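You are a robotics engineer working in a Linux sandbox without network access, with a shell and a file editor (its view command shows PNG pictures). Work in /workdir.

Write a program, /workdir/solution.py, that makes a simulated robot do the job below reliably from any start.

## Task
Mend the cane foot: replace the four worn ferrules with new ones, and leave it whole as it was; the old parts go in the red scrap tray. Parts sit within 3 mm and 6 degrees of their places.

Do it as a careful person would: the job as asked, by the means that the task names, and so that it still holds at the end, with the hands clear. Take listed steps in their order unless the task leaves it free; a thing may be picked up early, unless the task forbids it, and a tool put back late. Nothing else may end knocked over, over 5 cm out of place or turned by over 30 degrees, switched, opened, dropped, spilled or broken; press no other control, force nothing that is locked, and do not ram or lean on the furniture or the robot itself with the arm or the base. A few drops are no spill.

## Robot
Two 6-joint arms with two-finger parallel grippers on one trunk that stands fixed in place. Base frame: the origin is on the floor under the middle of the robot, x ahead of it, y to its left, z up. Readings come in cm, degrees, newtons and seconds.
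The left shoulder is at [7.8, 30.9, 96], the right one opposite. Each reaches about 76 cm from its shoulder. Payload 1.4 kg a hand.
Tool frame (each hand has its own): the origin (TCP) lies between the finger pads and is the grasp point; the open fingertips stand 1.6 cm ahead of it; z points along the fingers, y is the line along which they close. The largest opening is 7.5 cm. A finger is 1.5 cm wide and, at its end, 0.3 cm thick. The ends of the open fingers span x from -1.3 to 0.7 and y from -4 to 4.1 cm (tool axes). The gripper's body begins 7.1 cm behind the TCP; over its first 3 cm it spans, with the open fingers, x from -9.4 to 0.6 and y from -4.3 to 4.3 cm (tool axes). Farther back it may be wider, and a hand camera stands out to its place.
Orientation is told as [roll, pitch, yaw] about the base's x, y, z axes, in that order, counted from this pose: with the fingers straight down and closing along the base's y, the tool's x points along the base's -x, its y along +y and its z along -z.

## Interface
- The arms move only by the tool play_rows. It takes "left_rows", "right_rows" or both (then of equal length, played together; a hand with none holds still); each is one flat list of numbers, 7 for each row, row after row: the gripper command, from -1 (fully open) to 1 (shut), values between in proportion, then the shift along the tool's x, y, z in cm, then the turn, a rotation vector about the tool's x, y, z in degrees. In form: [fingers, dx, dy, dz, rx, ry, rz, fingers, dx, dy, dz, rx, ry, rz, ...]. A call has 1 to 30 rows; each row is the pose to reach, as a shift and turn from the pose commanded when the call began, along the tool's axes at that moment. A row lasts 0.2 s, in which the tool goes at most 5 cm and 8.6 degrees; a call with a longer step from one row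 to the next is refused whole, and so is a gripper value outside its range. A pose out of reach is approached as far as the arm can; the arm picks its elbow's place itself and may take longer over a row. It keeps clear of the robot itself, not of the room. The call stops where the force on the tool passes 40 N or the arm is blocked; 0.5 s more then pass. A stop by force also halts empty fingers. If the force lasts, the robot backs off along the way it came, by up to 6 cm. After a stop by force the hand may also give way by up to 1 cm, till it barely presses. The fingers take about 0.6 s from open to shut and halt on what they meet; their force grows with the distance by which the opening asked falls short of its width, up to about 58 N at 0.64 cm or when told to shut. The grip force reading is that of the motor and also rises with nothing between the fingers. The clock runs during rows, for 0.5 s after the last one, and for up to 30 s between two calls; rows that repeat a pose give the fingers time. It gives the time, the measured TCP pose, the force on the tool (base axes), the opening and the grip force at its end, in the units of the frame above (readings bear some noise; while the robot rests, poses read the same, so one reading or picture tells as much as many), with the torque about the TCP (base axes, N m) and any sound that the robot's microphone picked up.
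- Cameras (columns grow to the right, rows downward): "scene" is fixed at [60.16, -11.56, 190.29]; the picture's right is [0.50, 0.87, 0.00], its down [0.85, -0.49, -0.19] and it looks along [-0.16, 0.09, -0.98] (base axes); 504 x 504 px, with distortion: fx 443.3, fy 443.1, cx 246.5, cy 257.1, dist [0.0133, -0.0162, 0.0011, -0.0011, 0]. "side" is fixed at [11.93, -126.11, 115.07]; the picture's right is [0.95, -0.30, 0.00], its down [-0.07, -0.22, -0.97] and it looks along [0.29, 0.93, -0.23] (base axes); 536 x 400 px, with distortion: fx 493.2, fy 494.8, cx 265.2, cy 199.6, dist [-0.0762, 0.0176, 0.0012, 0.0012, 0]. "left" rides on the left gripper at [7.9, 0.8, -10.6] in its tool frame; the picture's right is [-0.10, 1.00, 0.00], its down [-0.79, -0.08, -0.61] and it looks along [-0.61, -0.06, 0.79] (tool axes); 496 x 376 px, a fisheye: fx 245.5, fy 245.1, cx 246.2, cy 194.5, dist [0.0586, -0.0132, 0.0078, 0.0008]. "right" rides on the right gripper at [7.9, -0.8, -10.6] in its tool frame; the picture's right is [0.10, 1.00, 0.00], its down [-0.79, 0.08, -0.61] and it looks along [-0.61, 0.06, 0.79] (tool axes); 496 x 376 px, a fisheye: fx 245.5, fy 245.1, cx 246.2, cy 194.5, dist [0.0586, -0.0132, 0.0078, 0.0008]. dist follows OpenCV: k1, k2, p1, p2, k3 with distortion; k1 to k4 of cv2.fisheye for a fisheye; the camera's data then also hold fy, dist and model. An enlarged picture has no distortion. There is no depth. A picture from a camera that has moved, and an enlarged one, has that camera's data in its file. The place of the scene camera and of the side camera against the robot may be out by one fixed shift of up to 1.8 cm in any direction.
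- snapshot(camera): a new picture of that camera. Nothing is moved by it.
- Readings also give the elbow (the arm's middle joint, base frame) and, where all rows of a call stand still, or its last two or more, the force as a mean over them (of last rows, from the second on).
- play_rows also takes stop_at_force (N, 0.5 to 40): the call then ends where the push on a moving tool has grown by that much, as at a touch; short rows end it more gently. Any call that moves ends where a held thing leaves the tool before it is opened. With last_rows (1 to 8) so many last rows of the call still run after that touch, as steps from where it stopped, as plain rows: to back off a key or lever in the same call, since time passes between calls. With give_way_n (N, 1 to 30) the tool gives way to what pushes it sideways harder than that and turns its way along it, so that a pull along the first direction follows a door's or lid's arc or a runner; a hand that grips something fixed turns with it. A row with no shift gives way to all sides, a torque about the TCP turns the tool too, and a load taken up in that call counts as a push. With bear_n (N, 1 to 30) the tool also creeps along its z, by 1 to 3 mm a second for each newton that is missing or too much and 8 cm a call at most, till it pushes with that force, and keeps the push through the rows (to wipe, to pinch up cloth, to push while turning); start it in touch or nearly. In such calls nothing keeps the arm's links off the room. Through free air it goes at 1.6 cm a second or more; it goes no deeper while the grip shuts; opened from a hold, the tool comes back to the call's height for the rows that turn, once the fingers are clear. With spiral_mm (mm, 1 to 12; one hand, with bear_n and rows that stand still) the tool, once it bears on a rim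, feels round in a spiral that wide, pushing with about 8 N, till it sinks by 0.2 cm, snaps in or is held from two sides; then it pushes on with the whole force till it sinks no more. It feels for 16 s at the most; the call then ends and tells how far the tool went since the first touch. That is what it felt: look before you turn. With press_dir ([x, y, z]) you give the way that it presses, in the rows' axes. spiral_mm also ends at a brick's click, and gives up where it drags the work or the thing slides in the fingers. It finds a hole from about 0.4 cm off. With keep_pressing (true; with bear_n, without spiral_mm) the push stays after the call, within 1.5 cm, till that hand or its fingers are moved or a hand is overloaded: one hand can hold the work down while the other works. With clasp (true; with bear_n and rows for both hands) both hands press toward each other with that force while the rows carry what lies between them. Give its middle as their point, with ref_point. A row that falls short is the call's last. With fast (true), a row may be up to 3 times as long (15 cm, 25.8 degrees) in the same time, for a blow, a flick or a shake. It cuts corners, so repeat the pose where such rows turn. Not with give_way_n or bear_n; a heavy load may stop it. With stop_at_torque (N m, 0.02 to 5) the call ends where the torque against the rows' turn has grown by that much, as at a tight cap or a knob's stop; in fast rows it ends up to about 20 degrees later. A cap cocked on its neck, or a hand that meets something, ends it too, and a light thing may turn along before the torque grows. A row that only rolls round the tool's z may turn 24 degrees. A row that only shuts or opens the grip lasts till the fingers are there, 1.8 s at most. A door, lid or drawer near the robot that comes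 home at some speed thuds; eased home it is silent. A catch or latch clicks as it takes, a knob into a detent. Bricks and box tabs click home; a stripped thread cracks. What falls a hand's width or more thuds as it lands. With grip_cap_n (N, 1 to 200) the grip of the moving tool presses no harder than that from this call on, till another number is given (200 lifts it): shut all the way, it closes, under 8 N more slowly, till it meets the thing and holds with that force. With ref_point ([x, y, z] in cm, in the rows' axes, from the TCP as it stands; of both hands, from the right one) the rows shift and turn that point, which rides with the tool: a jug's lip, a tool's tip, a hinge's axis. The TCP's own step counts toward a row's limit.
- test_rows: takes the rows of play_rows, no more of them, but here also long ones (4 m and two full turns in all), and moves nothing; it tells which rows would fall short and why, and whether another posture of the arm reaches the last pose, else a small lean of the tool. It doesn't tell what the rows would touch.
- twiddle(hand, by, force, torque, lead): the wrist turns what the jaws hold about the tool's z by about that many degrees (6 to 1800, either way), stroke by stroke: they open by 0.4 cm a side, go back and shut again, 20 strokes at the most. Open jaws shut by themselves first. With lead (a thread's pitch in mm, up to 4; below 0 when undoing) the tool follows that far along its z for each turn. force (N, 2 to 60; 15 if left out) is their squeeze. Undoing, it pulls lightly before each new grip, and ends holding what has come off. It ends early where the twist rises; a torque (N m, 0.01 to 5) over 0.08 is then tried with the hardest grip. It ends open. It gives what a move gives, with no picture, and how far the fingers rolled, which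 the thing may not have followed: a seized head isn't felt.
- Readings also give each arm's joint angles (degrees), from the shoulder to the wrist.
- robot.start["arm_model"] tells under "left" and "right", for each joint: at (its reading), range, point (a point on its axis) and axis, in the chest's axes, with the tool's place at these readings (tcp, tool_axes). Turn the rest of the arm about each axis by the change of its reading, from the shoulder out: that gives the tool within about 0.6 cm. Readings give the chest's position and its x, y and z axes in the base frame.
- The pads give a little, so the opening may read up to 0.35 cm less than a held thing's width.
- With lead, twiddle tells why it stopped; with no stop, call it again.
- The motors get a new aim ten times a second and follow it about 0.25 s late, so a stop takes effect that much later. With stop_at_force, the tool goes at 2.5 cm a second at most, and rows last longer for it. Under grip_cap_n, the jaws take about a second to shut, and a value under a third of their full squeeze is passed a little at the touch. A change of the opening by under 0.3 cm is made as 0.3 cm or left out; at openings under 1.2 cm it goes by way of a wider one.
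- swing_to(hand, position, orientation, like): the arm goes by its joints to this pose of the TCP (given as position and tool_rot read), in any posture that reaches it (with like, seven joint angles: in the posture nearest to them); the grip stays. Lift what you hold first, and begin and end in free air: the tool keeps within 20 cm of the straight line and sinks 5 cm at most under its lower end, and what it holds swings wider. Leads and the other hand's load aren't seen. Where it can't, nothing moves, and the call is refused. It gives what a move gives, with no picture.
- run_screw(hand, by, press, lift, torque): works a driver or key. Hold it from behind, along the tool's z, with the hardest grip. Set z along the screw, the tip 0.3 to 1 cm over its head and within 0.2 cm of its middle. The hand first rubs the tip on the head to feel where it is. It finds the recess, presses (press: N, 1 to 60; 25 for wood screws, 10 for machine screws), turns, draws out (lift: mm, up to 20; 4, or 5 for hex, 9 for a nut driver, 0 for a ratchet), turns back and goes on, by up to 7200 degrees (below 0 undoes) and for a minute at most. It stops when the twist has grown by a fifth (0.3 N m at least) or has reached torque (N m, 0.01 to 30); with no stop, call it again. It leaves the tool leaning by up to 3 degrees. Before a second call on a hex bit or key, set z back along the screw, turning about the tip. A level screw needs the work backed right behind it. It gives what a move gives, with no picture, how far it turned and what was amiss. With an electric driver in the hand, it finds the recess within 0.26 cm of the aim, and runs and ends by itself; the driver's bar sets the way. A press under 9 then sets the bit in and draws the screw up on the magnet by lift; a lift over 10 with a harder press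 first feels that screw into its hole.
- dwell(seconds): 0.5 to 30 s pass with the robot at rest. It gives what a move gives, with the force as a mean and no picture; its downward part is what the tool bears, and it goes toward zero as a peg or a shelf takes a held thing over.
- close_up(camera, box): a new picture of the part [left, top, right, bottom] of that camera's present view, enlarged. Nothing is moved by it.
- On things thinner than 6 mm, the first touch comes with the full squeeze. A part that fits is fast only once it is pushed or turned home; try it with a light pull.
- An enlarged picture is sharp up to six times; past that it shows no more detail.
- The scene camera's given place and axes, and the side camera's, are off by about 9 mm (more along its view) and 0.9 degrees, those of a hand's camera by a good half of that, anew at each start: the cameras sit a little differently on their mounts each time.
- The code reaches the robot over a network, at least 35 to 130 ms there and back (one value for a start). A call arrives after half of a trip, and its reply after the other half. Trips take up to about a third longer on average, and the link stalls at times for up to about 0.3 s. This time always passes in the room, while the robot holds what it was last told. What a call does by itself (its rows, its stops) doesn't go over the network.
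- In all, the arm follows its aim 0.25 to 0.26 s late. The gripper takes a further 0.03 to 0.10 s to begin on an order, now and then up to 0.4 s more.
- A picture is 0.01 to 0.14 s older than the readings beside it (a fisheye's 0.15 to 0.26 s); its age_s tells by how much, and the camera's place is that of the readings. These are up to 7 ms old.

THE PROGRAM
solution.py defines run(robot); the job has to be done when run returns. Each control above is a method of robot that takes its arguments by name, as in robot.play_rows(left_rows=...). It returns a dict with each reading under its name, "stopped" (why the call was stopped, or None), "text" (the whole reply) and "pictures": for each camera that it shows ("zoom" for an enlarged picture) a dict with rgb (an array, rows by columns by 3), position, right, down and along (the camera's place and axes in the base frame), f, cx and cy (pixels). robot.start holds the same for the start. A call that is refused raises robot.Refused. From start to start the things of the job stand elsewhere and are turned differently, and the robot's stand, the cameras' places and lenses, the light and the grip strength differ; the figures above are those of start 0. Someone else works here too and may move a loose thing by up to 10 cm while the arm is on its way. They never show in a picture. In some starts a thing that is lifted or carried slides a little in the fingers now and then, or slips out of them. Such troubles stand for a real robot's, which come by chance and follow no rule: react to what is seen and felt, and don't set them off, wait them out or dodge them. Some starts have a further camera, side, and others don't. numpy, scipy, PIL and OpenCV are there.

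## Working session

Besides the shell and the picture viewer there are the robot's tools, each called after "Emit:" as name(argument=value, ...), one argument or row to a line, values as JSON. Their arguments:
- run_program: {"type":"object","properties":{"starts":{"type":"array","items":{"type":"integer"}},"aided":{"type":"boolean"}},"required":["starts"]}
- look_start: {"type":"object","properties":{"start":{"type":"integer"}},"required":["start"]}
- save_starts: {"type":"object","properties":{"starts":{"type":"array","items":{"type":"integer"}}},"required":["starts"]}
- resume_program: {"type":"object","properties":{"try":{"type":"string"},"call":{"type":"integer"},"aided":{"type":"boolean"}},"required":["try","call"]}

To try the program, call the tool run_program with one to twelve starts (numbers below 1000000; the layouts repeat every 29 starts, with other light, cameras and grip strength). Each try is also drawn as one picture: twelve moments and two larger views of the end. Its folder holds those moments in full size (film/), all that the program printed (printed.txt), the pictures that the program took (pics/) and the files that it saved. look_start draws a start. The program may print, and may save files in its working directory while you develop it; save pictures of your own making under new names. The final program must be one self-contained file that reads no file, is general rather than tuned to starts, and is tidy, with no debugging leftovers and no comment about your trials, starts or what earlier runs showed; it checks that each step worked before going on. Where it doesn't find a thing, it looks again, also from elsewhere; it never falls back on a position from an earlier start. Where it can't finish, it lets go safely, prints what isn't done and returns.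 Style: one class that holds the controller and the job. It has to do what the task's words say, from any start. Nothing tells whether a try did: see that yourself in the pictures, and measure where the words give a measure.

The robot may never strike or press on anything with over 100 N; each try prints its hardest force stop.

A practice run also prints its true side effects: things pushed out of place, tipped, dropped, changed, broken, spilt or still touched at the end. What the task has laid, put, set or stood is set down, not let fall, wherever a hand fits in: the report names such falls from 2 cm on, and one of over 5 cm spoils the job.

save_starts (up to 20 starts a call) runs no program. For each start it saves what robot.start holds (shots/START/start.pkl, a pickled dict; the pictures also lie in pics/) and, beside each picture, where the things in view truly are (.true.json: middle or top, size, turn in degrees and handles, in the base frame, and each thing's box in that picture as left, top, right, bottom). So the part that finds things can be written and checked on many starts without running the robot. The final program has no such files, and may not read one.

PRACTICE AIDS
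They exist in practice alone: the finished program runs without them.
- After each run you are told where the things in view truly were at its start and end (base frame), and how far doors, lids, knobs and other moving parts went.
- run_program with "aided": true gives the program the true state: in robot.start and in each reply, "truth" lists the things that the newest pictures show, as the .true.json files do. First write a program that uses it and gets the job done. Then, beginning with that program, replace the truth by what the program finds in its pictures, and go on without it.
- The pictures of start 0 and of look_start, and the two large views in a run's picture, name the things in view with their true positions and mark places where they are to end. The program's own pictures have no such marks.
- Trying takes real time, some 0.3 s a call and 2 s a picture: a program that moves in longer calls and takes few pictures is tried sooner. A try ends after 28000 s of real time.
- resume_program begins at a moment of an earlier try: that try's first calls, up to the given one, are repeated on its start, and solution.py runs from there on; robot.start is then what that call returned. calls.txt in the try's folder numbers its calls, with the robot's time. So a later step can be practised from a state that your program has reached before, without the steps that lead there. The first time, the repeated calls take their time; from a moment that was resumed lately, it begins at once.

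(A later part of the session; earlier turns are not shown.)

```bash
cd /workdir && cat src/a_geom.py src/b_arm.py
```

```text
"""Mend a four-legged cane foot: pull off the worn ferrules, scrap them, push on new ones.

Lengths are in cm and angles in radians, unless a name or comment says degrees.
A ferrule's axis points from its open mouth to its head.
"""
from contextlib import contextmanager, suppress
from itertools import chain
from types import SimpleNamespace as Record

import cv2
import numpy as np
from scipy.linalg import block_diag
from scipy.spatial.transform import Rotation

HANDS = ("left", "right")
UP = np.array([0.0, 0.0, 1.0])
FINGERS_DOWN = np.diag([-1.0, 1.0, -1.0])
rad = np.radians

# The parts. A solid is a list of convex pieces, each a list of (radius, place along the axis).
FERRULE = ([(1.2, -2.0), (1.4, 0.85)], [(1.4, 0.85), (1.6, 1.05), (1.6, 1.85), (1.45, 2.0)])
ROD = ([(0.8, -3.6), (0.8, 0.0)],)      # the straight end of a leg, from its top down


# ---------------------------------------------------------------- geometry

def unit(v):
    v = np.asarray(v, float)
    return v / (np.linalg.norm(v, axis=-1, keepdims=True) + 1e-12)


def turn(vector):
    """Rotation matrices of rotation vectors."""
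    vector = np.asarray(vector, float)
    return Rotation.from_rotvec(vector.reshape(-1, 3)).as_matrix().reshape(vector.shape[:-1] + (3, 3))


def turn_vector(matrix):
    return Rotation.from_matrix(matrix).as_rotvec()


def turn_between(a, b):
    """The smallest rotation that takes direction a to direction b."""
    return turn(unit(np.cross(a, b)) * angle_between(a, b))


def angle_between(a, b):
    return np.arccos(np.clip(np.sum(unit(a) * unit(b), axis=-1), -1, 1))


def frame_along(axis):
    """Rotations whose third column is the axis, and whose first is level."""
    first = unit(np.cross(UP + [1e-6, 0, 0], axis))
    return np.stack([first, np.cross(axis, first), axis], axis=-1)


def heading(angle):
    angle = np.asarray(angle, float)
    return np.stack([np.cos(angle), np.sin(angle), 0 * angle], axis=-1)


def tool_rotation(azimuth, tilt, lean=0.0):
    """Fingers pointing down, tipped by tilt toward the azimuth, then leant sideways about that direction."""
    azimuth, tilt, lean = (np.asarray(a, float)[..., None] for a in np.broadcast_arrays(azimuth, tilt, lean))
    return turn(azimuth * UP) @ turn(lean * [1, 0, 0]) @ turn(tilt * [0, -1, 0]) @ FINGERS_DOWN


def grid(*values):
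    """Every combination of the values, as one flat array for each."""
    return [a.ravel() for a in np.meshgrid(*values, indexing="ij")]


# ---------------------------------------------------------------- cameras

def view_of(picture):
    u, _, v = np.linalg.svd(np.array([picture["right"], picture["down"], picture["along"]], float).T)
    return Record(rgb=np.asarray(picture["rgb"]), pos=np.array(picture["position"], float), rot=u @ v,
                  f=np.array([picture["f"], picture.get("fy", picture["f"])], float),
                  c=np.array([picture["cx"], picture["cy"]], float),
                  model=picture.get("model"), dist=picture.get("dist"), slopes={},
                  hidden=np.zeros(np.shape(picture["rgb"])[:2], np.float32))


def distort(view, xy):
    """From the ideal image plane to the lens's."""
    r2 = np.sum(xy ** 2, axis=-1, keepdims=True)
    if view.model == "fisheye":
        r = np.sqrt(r2) + 1e-9
        t = np.arctan(r)
        return xy * t / r * np.polyval([*view.dist[::-1], 1.0], t * t)
    if view.model == "radial":
        k1, k2, p1, p2, k3 = view.dist
        r2 = np.minimum(r2, 1.5)
        slant = 2 * (xy[..., :1] * p2 + xy[..., 1:] * p1)
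        return xy * (np.polyval([k3, k2, k1, 1.0], r2) + slant) + r2 * [p2, p1]
    return xy


def project(view, points):
    local = (np.asarray(points, float) - view.pos) @ view.rot
    return distort(view, local[..., :2] / np.maximum(local[..., 2:], 1e-3)) * view.f + view.c


def on_level(view, pixels, height):
    """Where the rays through these pixels meet a level plane."""
    goal = (np.asarray(pixels, float) - view.c) / view.f
    xy = goal.copy()
    for _ in range(20):
        xy = xy + (goal - distort(view, xy))
    ray = np.concatenate([xy, np.ones_like(xy[..., :1])], axis=-1) @ view.rot.T
    return view.pos + ray * (height - view.pos[2]) / ray[..., 2:]


def in_picture(view, pixels, margin=2):
    height, width = view.rgb.shape[:2]
    return np.all((pixels > margin) & (pixels < np.array([width, height]) - 1 - margin), axis=-1)


def sample(image, pixels):
    """Interpolated values of an image at an array of pixels."""
    flat = np.clip(pixels, -9999, 9999).astype(np.float32).reshape(-1, 2)
    padded = np.resize(flat, (-(-len(flat) // 1000), 1000, 2))
    values = cv2.remap(image, padded, None, cv2.INTER_LINEAR, borderMode=cv2.BORDER_CONSTANT)
    return values.reshape((-1,) + image.shape[2:])[:len(flat)].reshape(pixels.shape[:-1] + image.shape[2:])


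def tones(rgb):
    """Log brightness, and warmth (log of red over blue), which shadows hardly lower."""
    rgb = rgb.astype(np.float32) + 10
    return np.dstack([np.log(rgb.mean(axis=2)), np.log(rgb[..., 0] / rgb[..., 2])])


# ---------------------------------------------------------------- fitting outlines to pictures

def solid_outline(solid, count=130, floor=-np.inf):
    """An outline function for a turned solid: points on its silhouette, and outward normals in the picture.

    Whatever lies lower along the axis than floor is left out."""
    angles = np.linspace(0, 2 * np.pi, 96, endpoint=False)
    pieces = [np.concatenate([r * heading(angles) + s * UP for r, s in rings]) for rings in solid]

    def outline(view, pos, rot):
        hulls = []
        for piece in pieces:
            pixels = project(view, pos + piece @ rot.T)
            order = cv2.convexHull(pixels.astype(np.float32), returnPoints=False).ravel()
            order = np.append(order, order[0])
            hulls.append((piece[order], pixels[order]))
        spacing = sum(np.linalg.norm(np.diff(p, axis=0), axis=1).sum() for _, p in hulls) / count
        points, normals = [], []
        for k, (corners, pixels) in enumerate(hulls):
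            steps = np.diff(pixels, axis=0)
            run = np.r_[0, np.cumsum(np.linalg.norm(steps, axis=1))]
            at = np.arange(spacing / 2, run[-1], spacing)
            side = np.searchsorted(run, at) - 1
            part = ((at - run[side]) / (run[side + 1] - run[side]))[:, None]
            point = corners[side] + part * (corners[side + 1] - corners[side])
            pixel = pixels[side] + part * steps[side]
            normal = unit(steps[side, ::-1] * [1, -1])
            normal *= np.sign(np.sum(normal * (pixel - pixels.mean(axis=0)), axis=1))[:, None]
            keep = point[:, 2] > floor
            for _, other in hulls[:k] + hulls[k + 1:]:
                other = other.astype(np.float32)
                keep &= [cv2.pointPolygonTest(other, (float(u), float(v)), True) < -1 for u, v in pixel]
            points.append(point[keep])
            normals.append(normal[keep])
        return pos + np.concatenate(points) @ rot.T, np.concatenate(normals)

    return outline


def joined_outline(*outlines):
    return lambda view, pos, rot: tuple(map(np.concatenate, zip(*(outline(view, pos, rot) for outline in outlines))))


def line_outline(lines, spacing=0.2):
    """An outline function for fixed polylines; outward is to the left of their way in the picture."""
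    starts, ways = [], []
    for line in lines:
        for a, b in zip(line[:-1], line[1:]):
            count = max(1, round(np.linalg.norm(b - a) / spacing))
            starts += [a + (b - a) * (k + 0.5) / count for k in range(count)]
            ways += [unit(b - a)] * count
    starts, ways = np.array(starts), np.array(ways)

    def outline(view, pos, rot):
        points = pos + starts @ rot.T
        along = project(view, points + 0.01 * ways @ rot.T) - project(view, points)
        return points, unit(along[:, ::-1] * [1, -1])

    return outline


def edge_strength(view, pixels, normals, blur, shade):
    """How much the picture looks like the rim of a thing of that shade at each pixel, from about 0 to 1."""
    blur = 2 ** (round(2 * np.log2(blur)) / 2)
    if blur not in view.slopes:
        smooth = cv2.GaussianBlur(tones(view.rgb), (0, 0), blur) * np.float32(2.5 * blur / 8)
        view.slopes[blur] = np.dstack([cv2.Sobel(smooth, -1, 1, 0), cv2.Sobel(smooth, -1, 0, 1)])
    slopes = sample(view.slopes[blur], pixels)
    nx, ny = normals[:, :1].astype(np.float32), normals[:, 1:].astype(np.float32)
    across = slopes[..., :2] * nx + slopes[..., 2:] * ny
    along = np.abs(slopes[..., :2] * ny - slopes[..., 2:] * nx)
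    light, warm = across[..., 0], across[..., 1]
    if shade == "black":
        step = light + 1.5 * np.maximum(warm, -0.1)
    elif shade == "grey":
        step = np.abs(light) + np.maximum(2.5 * warm, -warm)
    else:
        step = 1.5 * np.abs(light) + 1.5 * np.abs(warm)
    return np.maximum(np.tanh((step - 0.7 * (along[..., 0] + along[..., 1])) / 0.6), -0.2)


def linearise(view, outline, pos, rot, basis):
    """The outline's visible pixels, their normals, how they move with each column of the basis, and their share."""
    points, normals = outline(view, pos, rot)
    pixels = project(view, points)
    seen = in_picture(view, pixels, 3) & (sample(view.hidden, pixels) < 0.5)
    points, normals, pixels = points[seen], normals[seen], pixels[seen]
    moves = basis[:3].T[:, None] + np.cross(basis[3:].T[:, None], points - pos)
    return pixels, normals, (project(view, points + 0.01 * moves) - pixels) / 0.01, seen.mean()


def fit_outline(view, outline, pos, rots, spread, lean, shade, frame=np.eye(3), tries=3, flaw=lambda pos, rot: 0):
    """The pose near pos and one of the rots at which the outline best follows the picture's edges.

    spread (cm) and lean (radians) tell how unsure the given pose is along and about the frame's axes.
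    The result's score is about 1 for a crisp, whole outline, less the flaw of that pose."""
    rng = np.random.default_rng(0)
    basis = block_diag(frame * spread, frame * lean)

    def posed(rot, z):
        change = basis @ z
        return pos + change[:3], turn(change[3:]) @ rot

    def search(rot, z, offsets, blur):
        pixels, normals, motion, _ = linearise(view, outline, *posed(rot, z), basis)
        if len(pixels) < 12:
            return z + offsets, np.full(len(offsets), -1.0), np.zeros((len(offsets), 2))
        some = slice(None, None, max(1, len(pixels) // 50))
        moved = (offsets @ motion[:, some].reshape(6, -1)).reshape(len(offsets), -1, 2)
        score = edge_strength(view, pixels[some] + moved, normals[some], blur, shade).mean(axis=1)
        return z + offsets, score - 0.006 * np.sum((z + offsets) ** 2, axis=1), moved.mean(axis=1)

    pixels, _, motion, _ = linearise(view, outline, pos, rots[0], basis)
    best = Record(pos=pos, rot=rots[0], axis=rots[0][:, 2], score=0.0, rank=-1.0)
    if len(pixels) < 12:
        return best
    reach = np.sqrt(np.mean(np.sum(motion ** 2, axis=2), axis=1)) + 1e-6
    coarse = float(np.clip(reach.max() / 7, 1.5, np.ptp(pixels, axis=0).max() / 18 + 1.5))
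    offsets = rng.normal(size=(max(1200, 7000 // len(rots)), 6)) * np.where(reach > 0.6 * reach.max(), 1.5, 0.9)
    zs, scores, shifts = map(np.concatenate, zip(*(search(rot, np.zeros(6), offsets, coarse) for rot in rots)))
    rots = np.repeat(rots, len(offsets), axis=0)
    for _ in range(tries):
        first = int(np.argmax(scores))
        z, rot, cloud = zs[first], rots[first], np.diag(np.minimum(1.0, 2.5 * coarse / reach))
        scores[(np.linalg.norm(shifts - shifts[first], axis=1) < 3 * coarse) & (rots[:, :, 2] @ rot[:, 2] > 0.8)] = -9
        for blur in np.geomspace(coarse, 1.4, 5):
            tried, score, _ = search(rot, z, rng.normal(size=(500, len(cloud))) @ cloud, blur)
            elite = tried[np.argsort(-score)[:25]]
            z = elite[:8].mean(axis=0)
            cloud = np.vstack([(elite - z) / 4, np.diag(np.minimum(0.3, 0.3 * blur / reach))])
        for width in (4.0, 3.0, 2.0, 2.0):
            z = z + snap_to_edges(view, *linearise(view, outline, *posed(rot, z), basis)[:3], z, width, shade)
        place, rot = posed(rot, z)
        pixels, normals, _, seen = linearise(view, outline, place, rot, basis)
        if len(pixels) >= 12:
            score = float(edge_strength(view, pixels, normals, 1.4, shade).mean()) * min(1.0, seen / 0.45)
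            score -= flaw(place, rot)
            if score - 0.004 * z @ z > best.rank:
                best = Record(pos=place, rot=rot, axis=unit(rot[:, 2]), score=score, rank=score - 0.004 * z @ z)
    return best


def snap_to_edges(view, pixels, normals, motion, z, width, shade):
    """One least-squares step that lays the outline on the nearest edges, to a fraction of a pixel."""
    if len(pixels) < 12:
        return np.zeros(6)
    offsets = np.arange(-width - 1, width + 1.01, 0.5)
    line = pixels + offsets[:, None, None] * normals
    smooth = cv2.GaussianBlur(view.rgb.astype(np.float32), (0, 0), 1.0)
    slope = np.linalg.norm(sample(smooth, line + 0.5 * normals) - sample(smooth, line - 0.5 * normals), axis=2)
    peak = np.argmax(slope[1:-1] * np.exp(-0.5 * (offsets[1:-1, None] / width) ** 2), axis=0) + 1
    column = np.arange(len(pixels))
    before, top, after = (slope[peak + k, column] for k in (-1, 0, 1))
    found = offsets[peak] + 0.5 * np.clip((after - before) / (2 * (2 * top - before - after) + 1e-6), -1, 1)
    trust = np.clip(edge_strength(view, line[peak, column], normals, 1.4, shade), 0, 1) * 40 / len(pixels)
    trust *= top >= np.maximum(before, after) - 0.5
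    slopes = np.sum(motion * normals, axis=2).T
    step = np.zeros(6)
    for scale in (width, width / 2, width / 3, width / 3):
        weight = 4 * trust / (1 + ((found - slopes @ step) / scale) ** 2) ** 2
        step = np.linalg.solve(slopes.T * weight @ slopes + np.eye(6), slopes.T @ (weight * found) - z)
    return step
from a_geom import *


# ---------------------------------------------------------------- the arms
# Joint vectors: bearing, upper arm's rise, elbow, wrist pitch, wrist yaw, wrist roll.

FINGERS_AHEAD = np.array([[0.0, 0, 1], [0, 1, 0], [-1, 0, 0]])
TUCKED = rad([108, -95, -85, 0, 0])                 # all joints but the bearing, with the hand drawn in
FRICTION = rad([0.35, 0.8, 0.85, 1.1, 0.6, 0.6])    # how far a moving joint trails its command, to begin with

STIFFNESS = np.array([80.0, 80, 80, 10, 10, 10])    # N m per radian


def read_pose(reading, hand):
    rot = Rotation.from_euler("xyz", reading[hand + "_tool_rot"], degrees=True).as_matrix() @ FINGERS_DOWN
    return np.array(reading[hand + "_position"], float), rot


def arm_geometry(start, hand):
    """Link lengths and joint limits, from the robot's own model."""
    model = start["arm_model"][hand]
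    real = np.linalg.norm(model["axis"], axis=1) > 0.5
    axes = unit(np.array(model["axis"])[real])
    points = np.array(model["point"])[real] + start["chest position"]
    tcp = np.array(model["tcp"]) + start["chest position"]
    rot = Rotation.from_matrix(np.array(model["tool_axes"]).T).as_matrix()
    ahead = unit((points[3] - points[0]) * [1, 1, 0])
    wrist = points[4] + axes[4] * (axes[4] @ (points[5] - points[4]))
    places = [(p - points[0]) @ ahead + 1j * p[2] for p in (*points[1:4], wrist)]
    arm = Record(base=points[0] * [1, 1, 0], shoulder=places[0], links=np.abs(np.diff(places)),
                 wrist=(wrist - tcp) @ rot, limits=np.tile([[-9.0], [9.0]], 6))
    joints = inverse(arm, tcp, rot)[0]
    signs = np.sign(np.sum(axes * turn_vector(forward(arm, joints + 0.01 * np.eye(6))[1] @ rot.T), axis=1))
    travel = rad(np.array(model["range"])[real] - np.array(model["at"])[real, None])
    arm.limits = np.sort(joints + signs * travel.T, axis=0)
    return arm


def skeleton(arm, joints):
    """The shoulder, elbow, pitch joint and wrist centre."""
    steps = arm.links * np.exp(1j * np.cumsum(joints[..., 1:4], axis=-1))
    places = arm.shoulder + np.concatenate([0 * steps[..., :1], np.cumsum(steps, axis=-1)], axis=-1)
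    return arm.base + places.real[..., None] * heading(joints[..., :1]) + places.imag[..., None] * UP


def forward(arm, joints):
    angles = np.stack([-joints[..., 1:4].sum(axis=-1), joints[..., 4], joints[..., 5]], axis=-1)
    wrist = Rotation.from_euler("YZX", angles.reshape(-1, 3)).as_matrix().reshape(angles.shape + (3,))
    rot = turn(joints[..., :1] * UP) @ wrist @ FINGERS_AHEAD
    return skeleton(arm, joints)[..., 3, :] - rot @ arm.wrist, rot


def inverse(arm, pos, rot):
    """The joints for tool poses, and how far they are from the nearest limit (below zero: out of reach)."""
    wrist = pos + rot @ arm.wrist - arm.base
    bearing = np.arctan2(wrist[..., 1], wrist[..., 0])
    m = turn(-bearing[..., None] * UP) @ rot @ FINGERS_AHEAD.T
    pitch = np.arctan2(m[..., 2, 0], m[..., 0, 0])
    yaw, roll = np.arcsin(np.clip(m[..., 1, 0], -1, 1)), np.arctan2(-m[..., 1, 2], m[..., 1, 1])
    upper, fore, neck = arm.links
    span = np.hypot(wrist[..., 0], wrist[..., 1]) + 1j * wrist[..., 2] - neck * np.exp(1j * pitch) - arm.shoulder
    elbow = -np.arccos(np.clip((np.abs(span) ** 2 - upper ** 2 - fore ** 2) / (2 * upper * fore), -1, 0.995))
    rise = np.angle(span / (upper + fore * np.exp(1j * elbow)))
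    joints = np.stack([bearing, rise, elbow, pitch - rise - elbow, yaw, roll], axis=-1)
    margin = np.minimum(joints - arm.limits[0], arm.limits[1] - joints).min(axis=-1)
    return joints, np.minimum(margin, rad(4) * (upper + fore - 0.5 - np.abs(span)))


def strain(arm, joints, force):
    """How far past a posture the joints must be commanded for the tool to exert a force, and no twist."""
    levers = (forward(arm, joints + 1e-4 * np.eye(6))[0] - forward(arm, joints)[0]) / 1e-4 / 100
    return levers @ force / STIFFNESS


def row_counts(arm, path):
    """How many rows each step of a path of postures takes at full speed."""
    pos, rot = forward(arm, path)
    cosine = (np.sum(rot[..., 1:, :, :] * rot[..., :-1, :, :], axis=(-1, -2)) - 1) / 2
    return np.maximum(np.linalg.norm(np.diff(pos, axis=-2), axis=-1) / 4.2, np.arccos(np.clip(cosine, -1, 1)) / rad(7.4))


def paced(arm, path, pace):
    """One posture for each row along a path, setting off and arriving gently."""
    if len(path) == 2:
        path = np.linspace(*path, 8)
    run = np.r_[0, np.cumsum(row_counts(arm, path))] / pace
    for count in range(1, 999):
        rows = np.arange(count)
        strides = np.minimum(1, np.minimum((rows + 1) / 1.5, (count - rows) / 2.5))
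        if strides.sum() >= run[-1]:
            break
    return np.stack([np.interp(np.cumsum(strides) / strides.sum() * run[-1], run, joint) for joint in path.T], axis=1)
```

```bash
cd /workdir && cat src/d_plan.py
```

```text
from c_scene import *


# ---------------------------------------------------------------- room for the hand

FOOT_HEIGHT = 12.4                          # from the table to a seated ferrule's top
ROD_TOP = 0.8                               # from a seated ferrule's middle to the top of the leg in it
FULL_OPENING = 7.5
FIRM_GRIP, LIGHT_GRIP = 200, 3              # N; off its leg, a ferrule gives in a firm grip and no longer fits
RELAY = 3.0                                 # what laying a ferrule down and taking it anew adds to a plan's cost
HOVER = 5.0                                 # how far above a grasp the hand stops to look
PINCH = np.array([-0.2, 0.0, 0.7])          # where the pads meet a ferrule, in the tool frame
LENS = np.array([7.9, 0.0, -10.6])          # roughly where a hand's camera is, in the tool frame
LYING = rad(82)                             # between the vertical and the axis of a ferrule that lies flat
HEAD, NECK, WAIST = 1.4, 1.05, -0.4         # places along a ferrule's axis at which it is taken

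# Balls (x, y, z, radius) that cover the hand, in the tool frame. A finger's y counts from its pad.
FINGER_BALLS = np.array([
    (-0.35, 0.15, 1.35, 0.25), (0.35, 0.15, 1.3, 0.25), (-1.2, 0.2, 0.4, 0.35), (0.35, 0.2, 0.2, 0.35),
    (-2.2, 0.4, -1.2, 0.55), (0.1, 0.4, -1.2, 0.6), (-3.2, 0.7, -3.0, 0.8), (-0.3, 0.8, -3.0, 1.0),
    (-1.0, 1.9, -5.8, 1.8), (-4.4, 1.2, -5.6, 1.4), (-8.2, 0.6, -6.5, 1.1)])
BODY_BALLS = np.array([(x, y, -8.7, 1.9) for x in (-7.6, -4.4, -1.2) for y in (-2.6, 2.6)] + [
    (-4.4, 0, -12, 3.2), (2, 0, -12, 0.7), (5, 0, -12, 0.7), (-4, 0, -4.6, 1.5), (9, 0, -12, 2.3)])
PALM, CAMERA = -12, -11                     # the last two of these, counted from the end of all the arm's balls


def arm_balls(arm, joints, opening, hold=None):
    """Balls that cover the hand, what it holds, and the arm; the last three are the upper arm's."""
    finger = FINGER_BALLS + [0, max(opening, hold.width if hold else 0) / 2, 0, 0]
    load = [] if hold is None else [(*(hold.pos + s * hold.axis), 1.6) for s in (-1, 1)]
    hand = np.vstack([finger, finger * [1, -1, 1, 1], *load, BODY_BALLS])
    doubt = 0.06 * np.maximum(np.linalg.norm(hand[:, :3], axis=1) - 2, 0)
    pos, rot = forward(arm, joints)
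    shoulder, elbow, neck, wrist = np.moveaxis(skeleton(arm, joints), -2, 0)
    pitch = joints[..., 1:4].sum(axis=-1)[..., None]
    motor = wrist + 5.5 * (np.cos(pitch) * UP - np.sin(pitch) * heading(joints[..., 0]))
    links = [wrist, motor, *np.linspace(neck, elbow, 5), *np.linspace(elbow, shoulder, 4)[1:]]
    centres = np.concatenate([pos[..., None, :] + hand[:, :3] @ np.swapaxes(rot, -1, -2), np.stack(links, axis=-2)], -2)
    return centres, np.r_[hand[:, 3] + doubt, 4.5, 5.0, [6.0] * 4, 7.7, [5.0] * 3]


def block(pos, half, rot=np.eye(3), rounding=0.0, soft=False):
    """A rounded box that is in the way. Touching a soft one does no harm, but may spoil a grasp."""
    return Record(pos=np.asarray(pos, float), half=np.asarray(half, float), rot=rot, rounding=rounding, soft=soft)


def bar(a, b, radius, soft=False):
    return block((a + b) / 2, [0, 0, np.linalg.norm(b - a) / 2], frame_along(unit(b - a)), radius, soft)


def distance_to(obstacle, points):
    beyond = np.abs((points - obstacle.pos) @ obstacle.rot) - obstacle.half
    x, y, z = np.moveaxis(beyond, -1, 0)
    outside = np.maximum(beyond, 0)
    inside = np.minimum(np.maximum(np.maximum(x, y), z), 0)
    return np.sqrt(np.einsum("...i,...i", outside, outside)) + inside - obstacle.rounding


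def gaps(room, arm, joints, opening, hold=None):
    """For each posture, the smallest gaps to the table, to hard things and to soft things."""
    centres, radii = arm_balls(arm, joints, opening, hold)
    palm, camera, upper_arm = centres[:, PALM], centres[:, CAMERA], centres[:, -4:]
    hard = np.linalg.norm(upper_arm - camera[:, None], axis=2).min(axis=1) - 7.5
    hard = np.minimum(hard, distance_to(room.plate, palm) - 9.3)        # as far as the robot keeps it from itself
    centres, radii = centres[:, :-3], radii[:-3]
    height = centres[..., 2] - room.table
    soft = np.min((height - 2.5 * plan_value(room.paper, centres)) / 2.7 - radii, axis=1)
    for obstacle in room.blocks:
        which = np.flatnonzero(distance_to(obstacle, palm) < 30)
        least = soft if obstacle.soft else hard
        least[which] = np.minimum(least[which], np.min(distance_to(obstacle, centres[which]) - radii, axis=1))
    return np.min(height - radii, axis=1), hard, soft


def pose_costs(room, arm, pos, rot, opening, rises=(0, HOVER / 2, HOVER)):
    """How awkward each tool pose is, the way straight down to it included; infinite where it can't be done."""
    costs = np.full(len(pos), np.inf)
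    which = np.flatnonzero((rot[:, 2, 2] < -np.cos(rad(66))) & (np.abs(rot[:, 2, 1]) < 0.3))
    joints, margin = inverse(arm, pos[which] + np.multiply.outer(rises, UP)[:, None], rot[which])
    margin = margin.min(axis=0)
    reached = margin > rad(4)
    if not reached.any():
        return costs
    which, joints, margin = which[reached], joints[:, reached], margin[reached]
    table, hard, soft = (gap.reshape(len(rises), -1).min(axis=0) for gap in gaps(room, arm, joints.reshape(-1, 6), opening))
    sight = pos[which] + np.multiply.outer([0.3, 0.45, 0.6, 0.75], rot[which] @ LENS + HOVER * UP)
    clear = np.min([distance_to(obstacle, sight).min(axis=0) for obstacle in room.blocks if not obstacle.soft], axis=0)
    cost = (3 * np.maximum(1 - margin / rad(16), 0) ** 2 + 4 * np.maximum(0.55 - table, 0)
            + np.interp(hard, [0, 0.6, 1.2, 2], [6, 1.7, 0.5, 0]) + 2 * np.maximum(0.7 - soft, 0)
            + 2 * np.maximum(1.3 - clear, 0)
            + 3 * np.abs(rot[which, 2, 1]) + (rot[which, 2, 0] + 0.25) ** 2 + 0.1 * joints[0, :, 5] ** 2
            + 6 * np.maximum(-joints[0, :, 2] - rad(128), 0))
    for miss in room.missed:                # what has gone wrong once is next tried another way
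        cost += 2 * ((np.linalg.norm(pos[which] - miss.pos, axis=1) < 4)
                     & (np.linalg.norm(rot[which] - miss.rot, axis=(1, 2)) < 0.6))
    costs[which] = np.where((table > 0.15) & (hard > 0), cost, np.inf)
    return costs


def ferrule_axis(way, tilt):
    way, tilt = np.broadcast_arrays(way, tilt)
    return np.sin(tilt)[..., None] * heading(way) + np.cos(tilt)[..., None] * UP


def hold_across(slope, place, pinch=PINCH):
    """A ferrule between the pads; it would stand mouth down with the tool tilted by slope."""
    axis = -np.array([np.sin(slope), 0, np.cos(slope)])
    return Record(pos=pinch - place * axis, axis=axis, width=3.2, cost=1.5 if place == WAIST else 0.0)


def hold_askew(way, tilt):
    """A lying ferrule end to end or aslant between the pads, for places where the hand can't turn far enough."""
    return Record(pos=PINCH + [0, 0, 0.2], axis=ferrule_axis(way, LYING) @ tool_rotation(0, tilt),
                  width=4.0 * abs(np.sin(way)) + 3.2 * abs(np.cos(way)), cost=1.5 + 3 * abs(np.sin(2 * way)))


def place_held(hold):
    """Where the pads are on a ferrule: how far along its axis, and how far off it."""
    offset = PINCH - hold.pos
    return offset @ hold.axis, np.linalg.norm(np.cross(offset, hold.axis))


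NECK_HOLDS = [hold_across(slope, NECK) for slope in rad(np.arange(-180, 180, 5))]
HOLDS = (NECK_HOLDS + [hold_across(slope, WAIST) for slope in rad(np.arange(-180, 180, 5))]
         + list(map(hold_askew, *grid(rad([-155, -115, -90, -65, -25, 25, 65, 90, 115, 155]), rad([5, 20, 35, 45])))))


def tool_poses(hold, places, axes):
    """The tool poses that put a held ferrule at each place with each axis: one for every roll about that axis."""
    first = unit(np.cross([0, 1.0, 0] if abs(hold.axis[1]) < 0.7 else UP, hold.axis))
    inside = np.stack([np.cross(hold.axis, first), -first, hold.axis])
    rot = frame_along(axes)[:, None] @ (turn(rad(np.arange(0, 360, 7.5))[:, None] * UP) @ inside)
    return places[:, None] - rot @ hold.pos, rot


def best_poses(room, arm, holds, places, axes, **how):
    """For each hold and each pose of the ferrule: the least cost, and the tool pose that has it."""
    pos, rot = (np.array(part) for part in zip(*(tool_poses(hold, places, axes) for hold in holds)))
    costs = np.empty(pos.shape[:3])
    for width in {hold.width for hold in holds}:
        some = np.array([hold.width == width for hold in holds])
        costs[some] = pose_costs(room, arm, pos[some].reshape(-1, 3), rot[some].reshape(-1, 3, 3), width + 1.6,
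                                 **how).reshape(costs[some].shape)
    best = (*np.indices(costs.shape[:2]), np.argmin(costs, axis=2))
    return costs[best], pos[best], rot[best]


def resting_height(axis):
    """How high a ferrule's middle is when its lowest point touches the ground."""
    radius, place = np.concatenate(FERRULE).T
    return np.max(radius * np.hypot(axis[..., :1], axis[..., 1:2]) - place * axis[..., 2:], axis=-1)


def stays_put(axis):
    """Whether a ferrule that is let go with this axis stays as it is: standing, or lying flat."""
    return (np.abs(axis[..., 2]) > np.cos(rad(18))) | (np.abs(axis[..., 2] - np.cos(LYING)) < 0.1)


def route(room, arm, goal):
    """The stretches of a short, safe way from the arm's posture to the goal, or None."""
    def ways_out(joints):
        pos, rot = forward(arm, joints)
        rises = np.array([3.0, 7, 12, 18])[:, None]
        raised, margin = inverse(arm, pos + rises * UP - rises ** 2 / 40 * heading(joints[0]), np.tile(rot, (4, 1, 1)))
        return [joints, *raised[margin > 0], np.r_[joints[0], TUCKED]]

    corners = np.array([(arm.joints, a, b, goal) for a in ways_out(arm.joints) for b in ways_out(goal)])
    counts = 8, 30, 8
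    stretches = [np.linspace(corners[:, k], corners[:, k + 1], count, axis=1) for k, count in enumerate(counts)]
    paths = np.concatenate(stretches, axis=1)
    gap = np.min(gaps(room, arm, paths.reshape(-1, 6), arm.opening, arm.hold), axis=0).reshape(len(paths), -1)
    risk = 12 * np.exp(-np.maximum(gap, -5) / 0.8) * np.repeat([1, 3, 1], counts)     # the middle stretch is swift
    if arm.hold:                            # what slips out should stay on the table
        places = forward(arm, paths)[0]
        height = places[..., 2] - room.table
        risk += 0.1 * height + 0.3 * np.maximum(0.7 * height + 2 - plan_value(room.tabletop, places), 0)
    cost = np.sum(row_counts(arm, paths) * (1 + risk[:, 1:]), axis=1)
    best = int(np.argmin(cost))
    if gap[best].min() < min(0, gap[best, 0], gap[best, -1]) - 0.7:
        return None
    return [stretch[best] for stretch in stretches if np.ptp(stretch[best], axis=0).max() > 1e-6]
```

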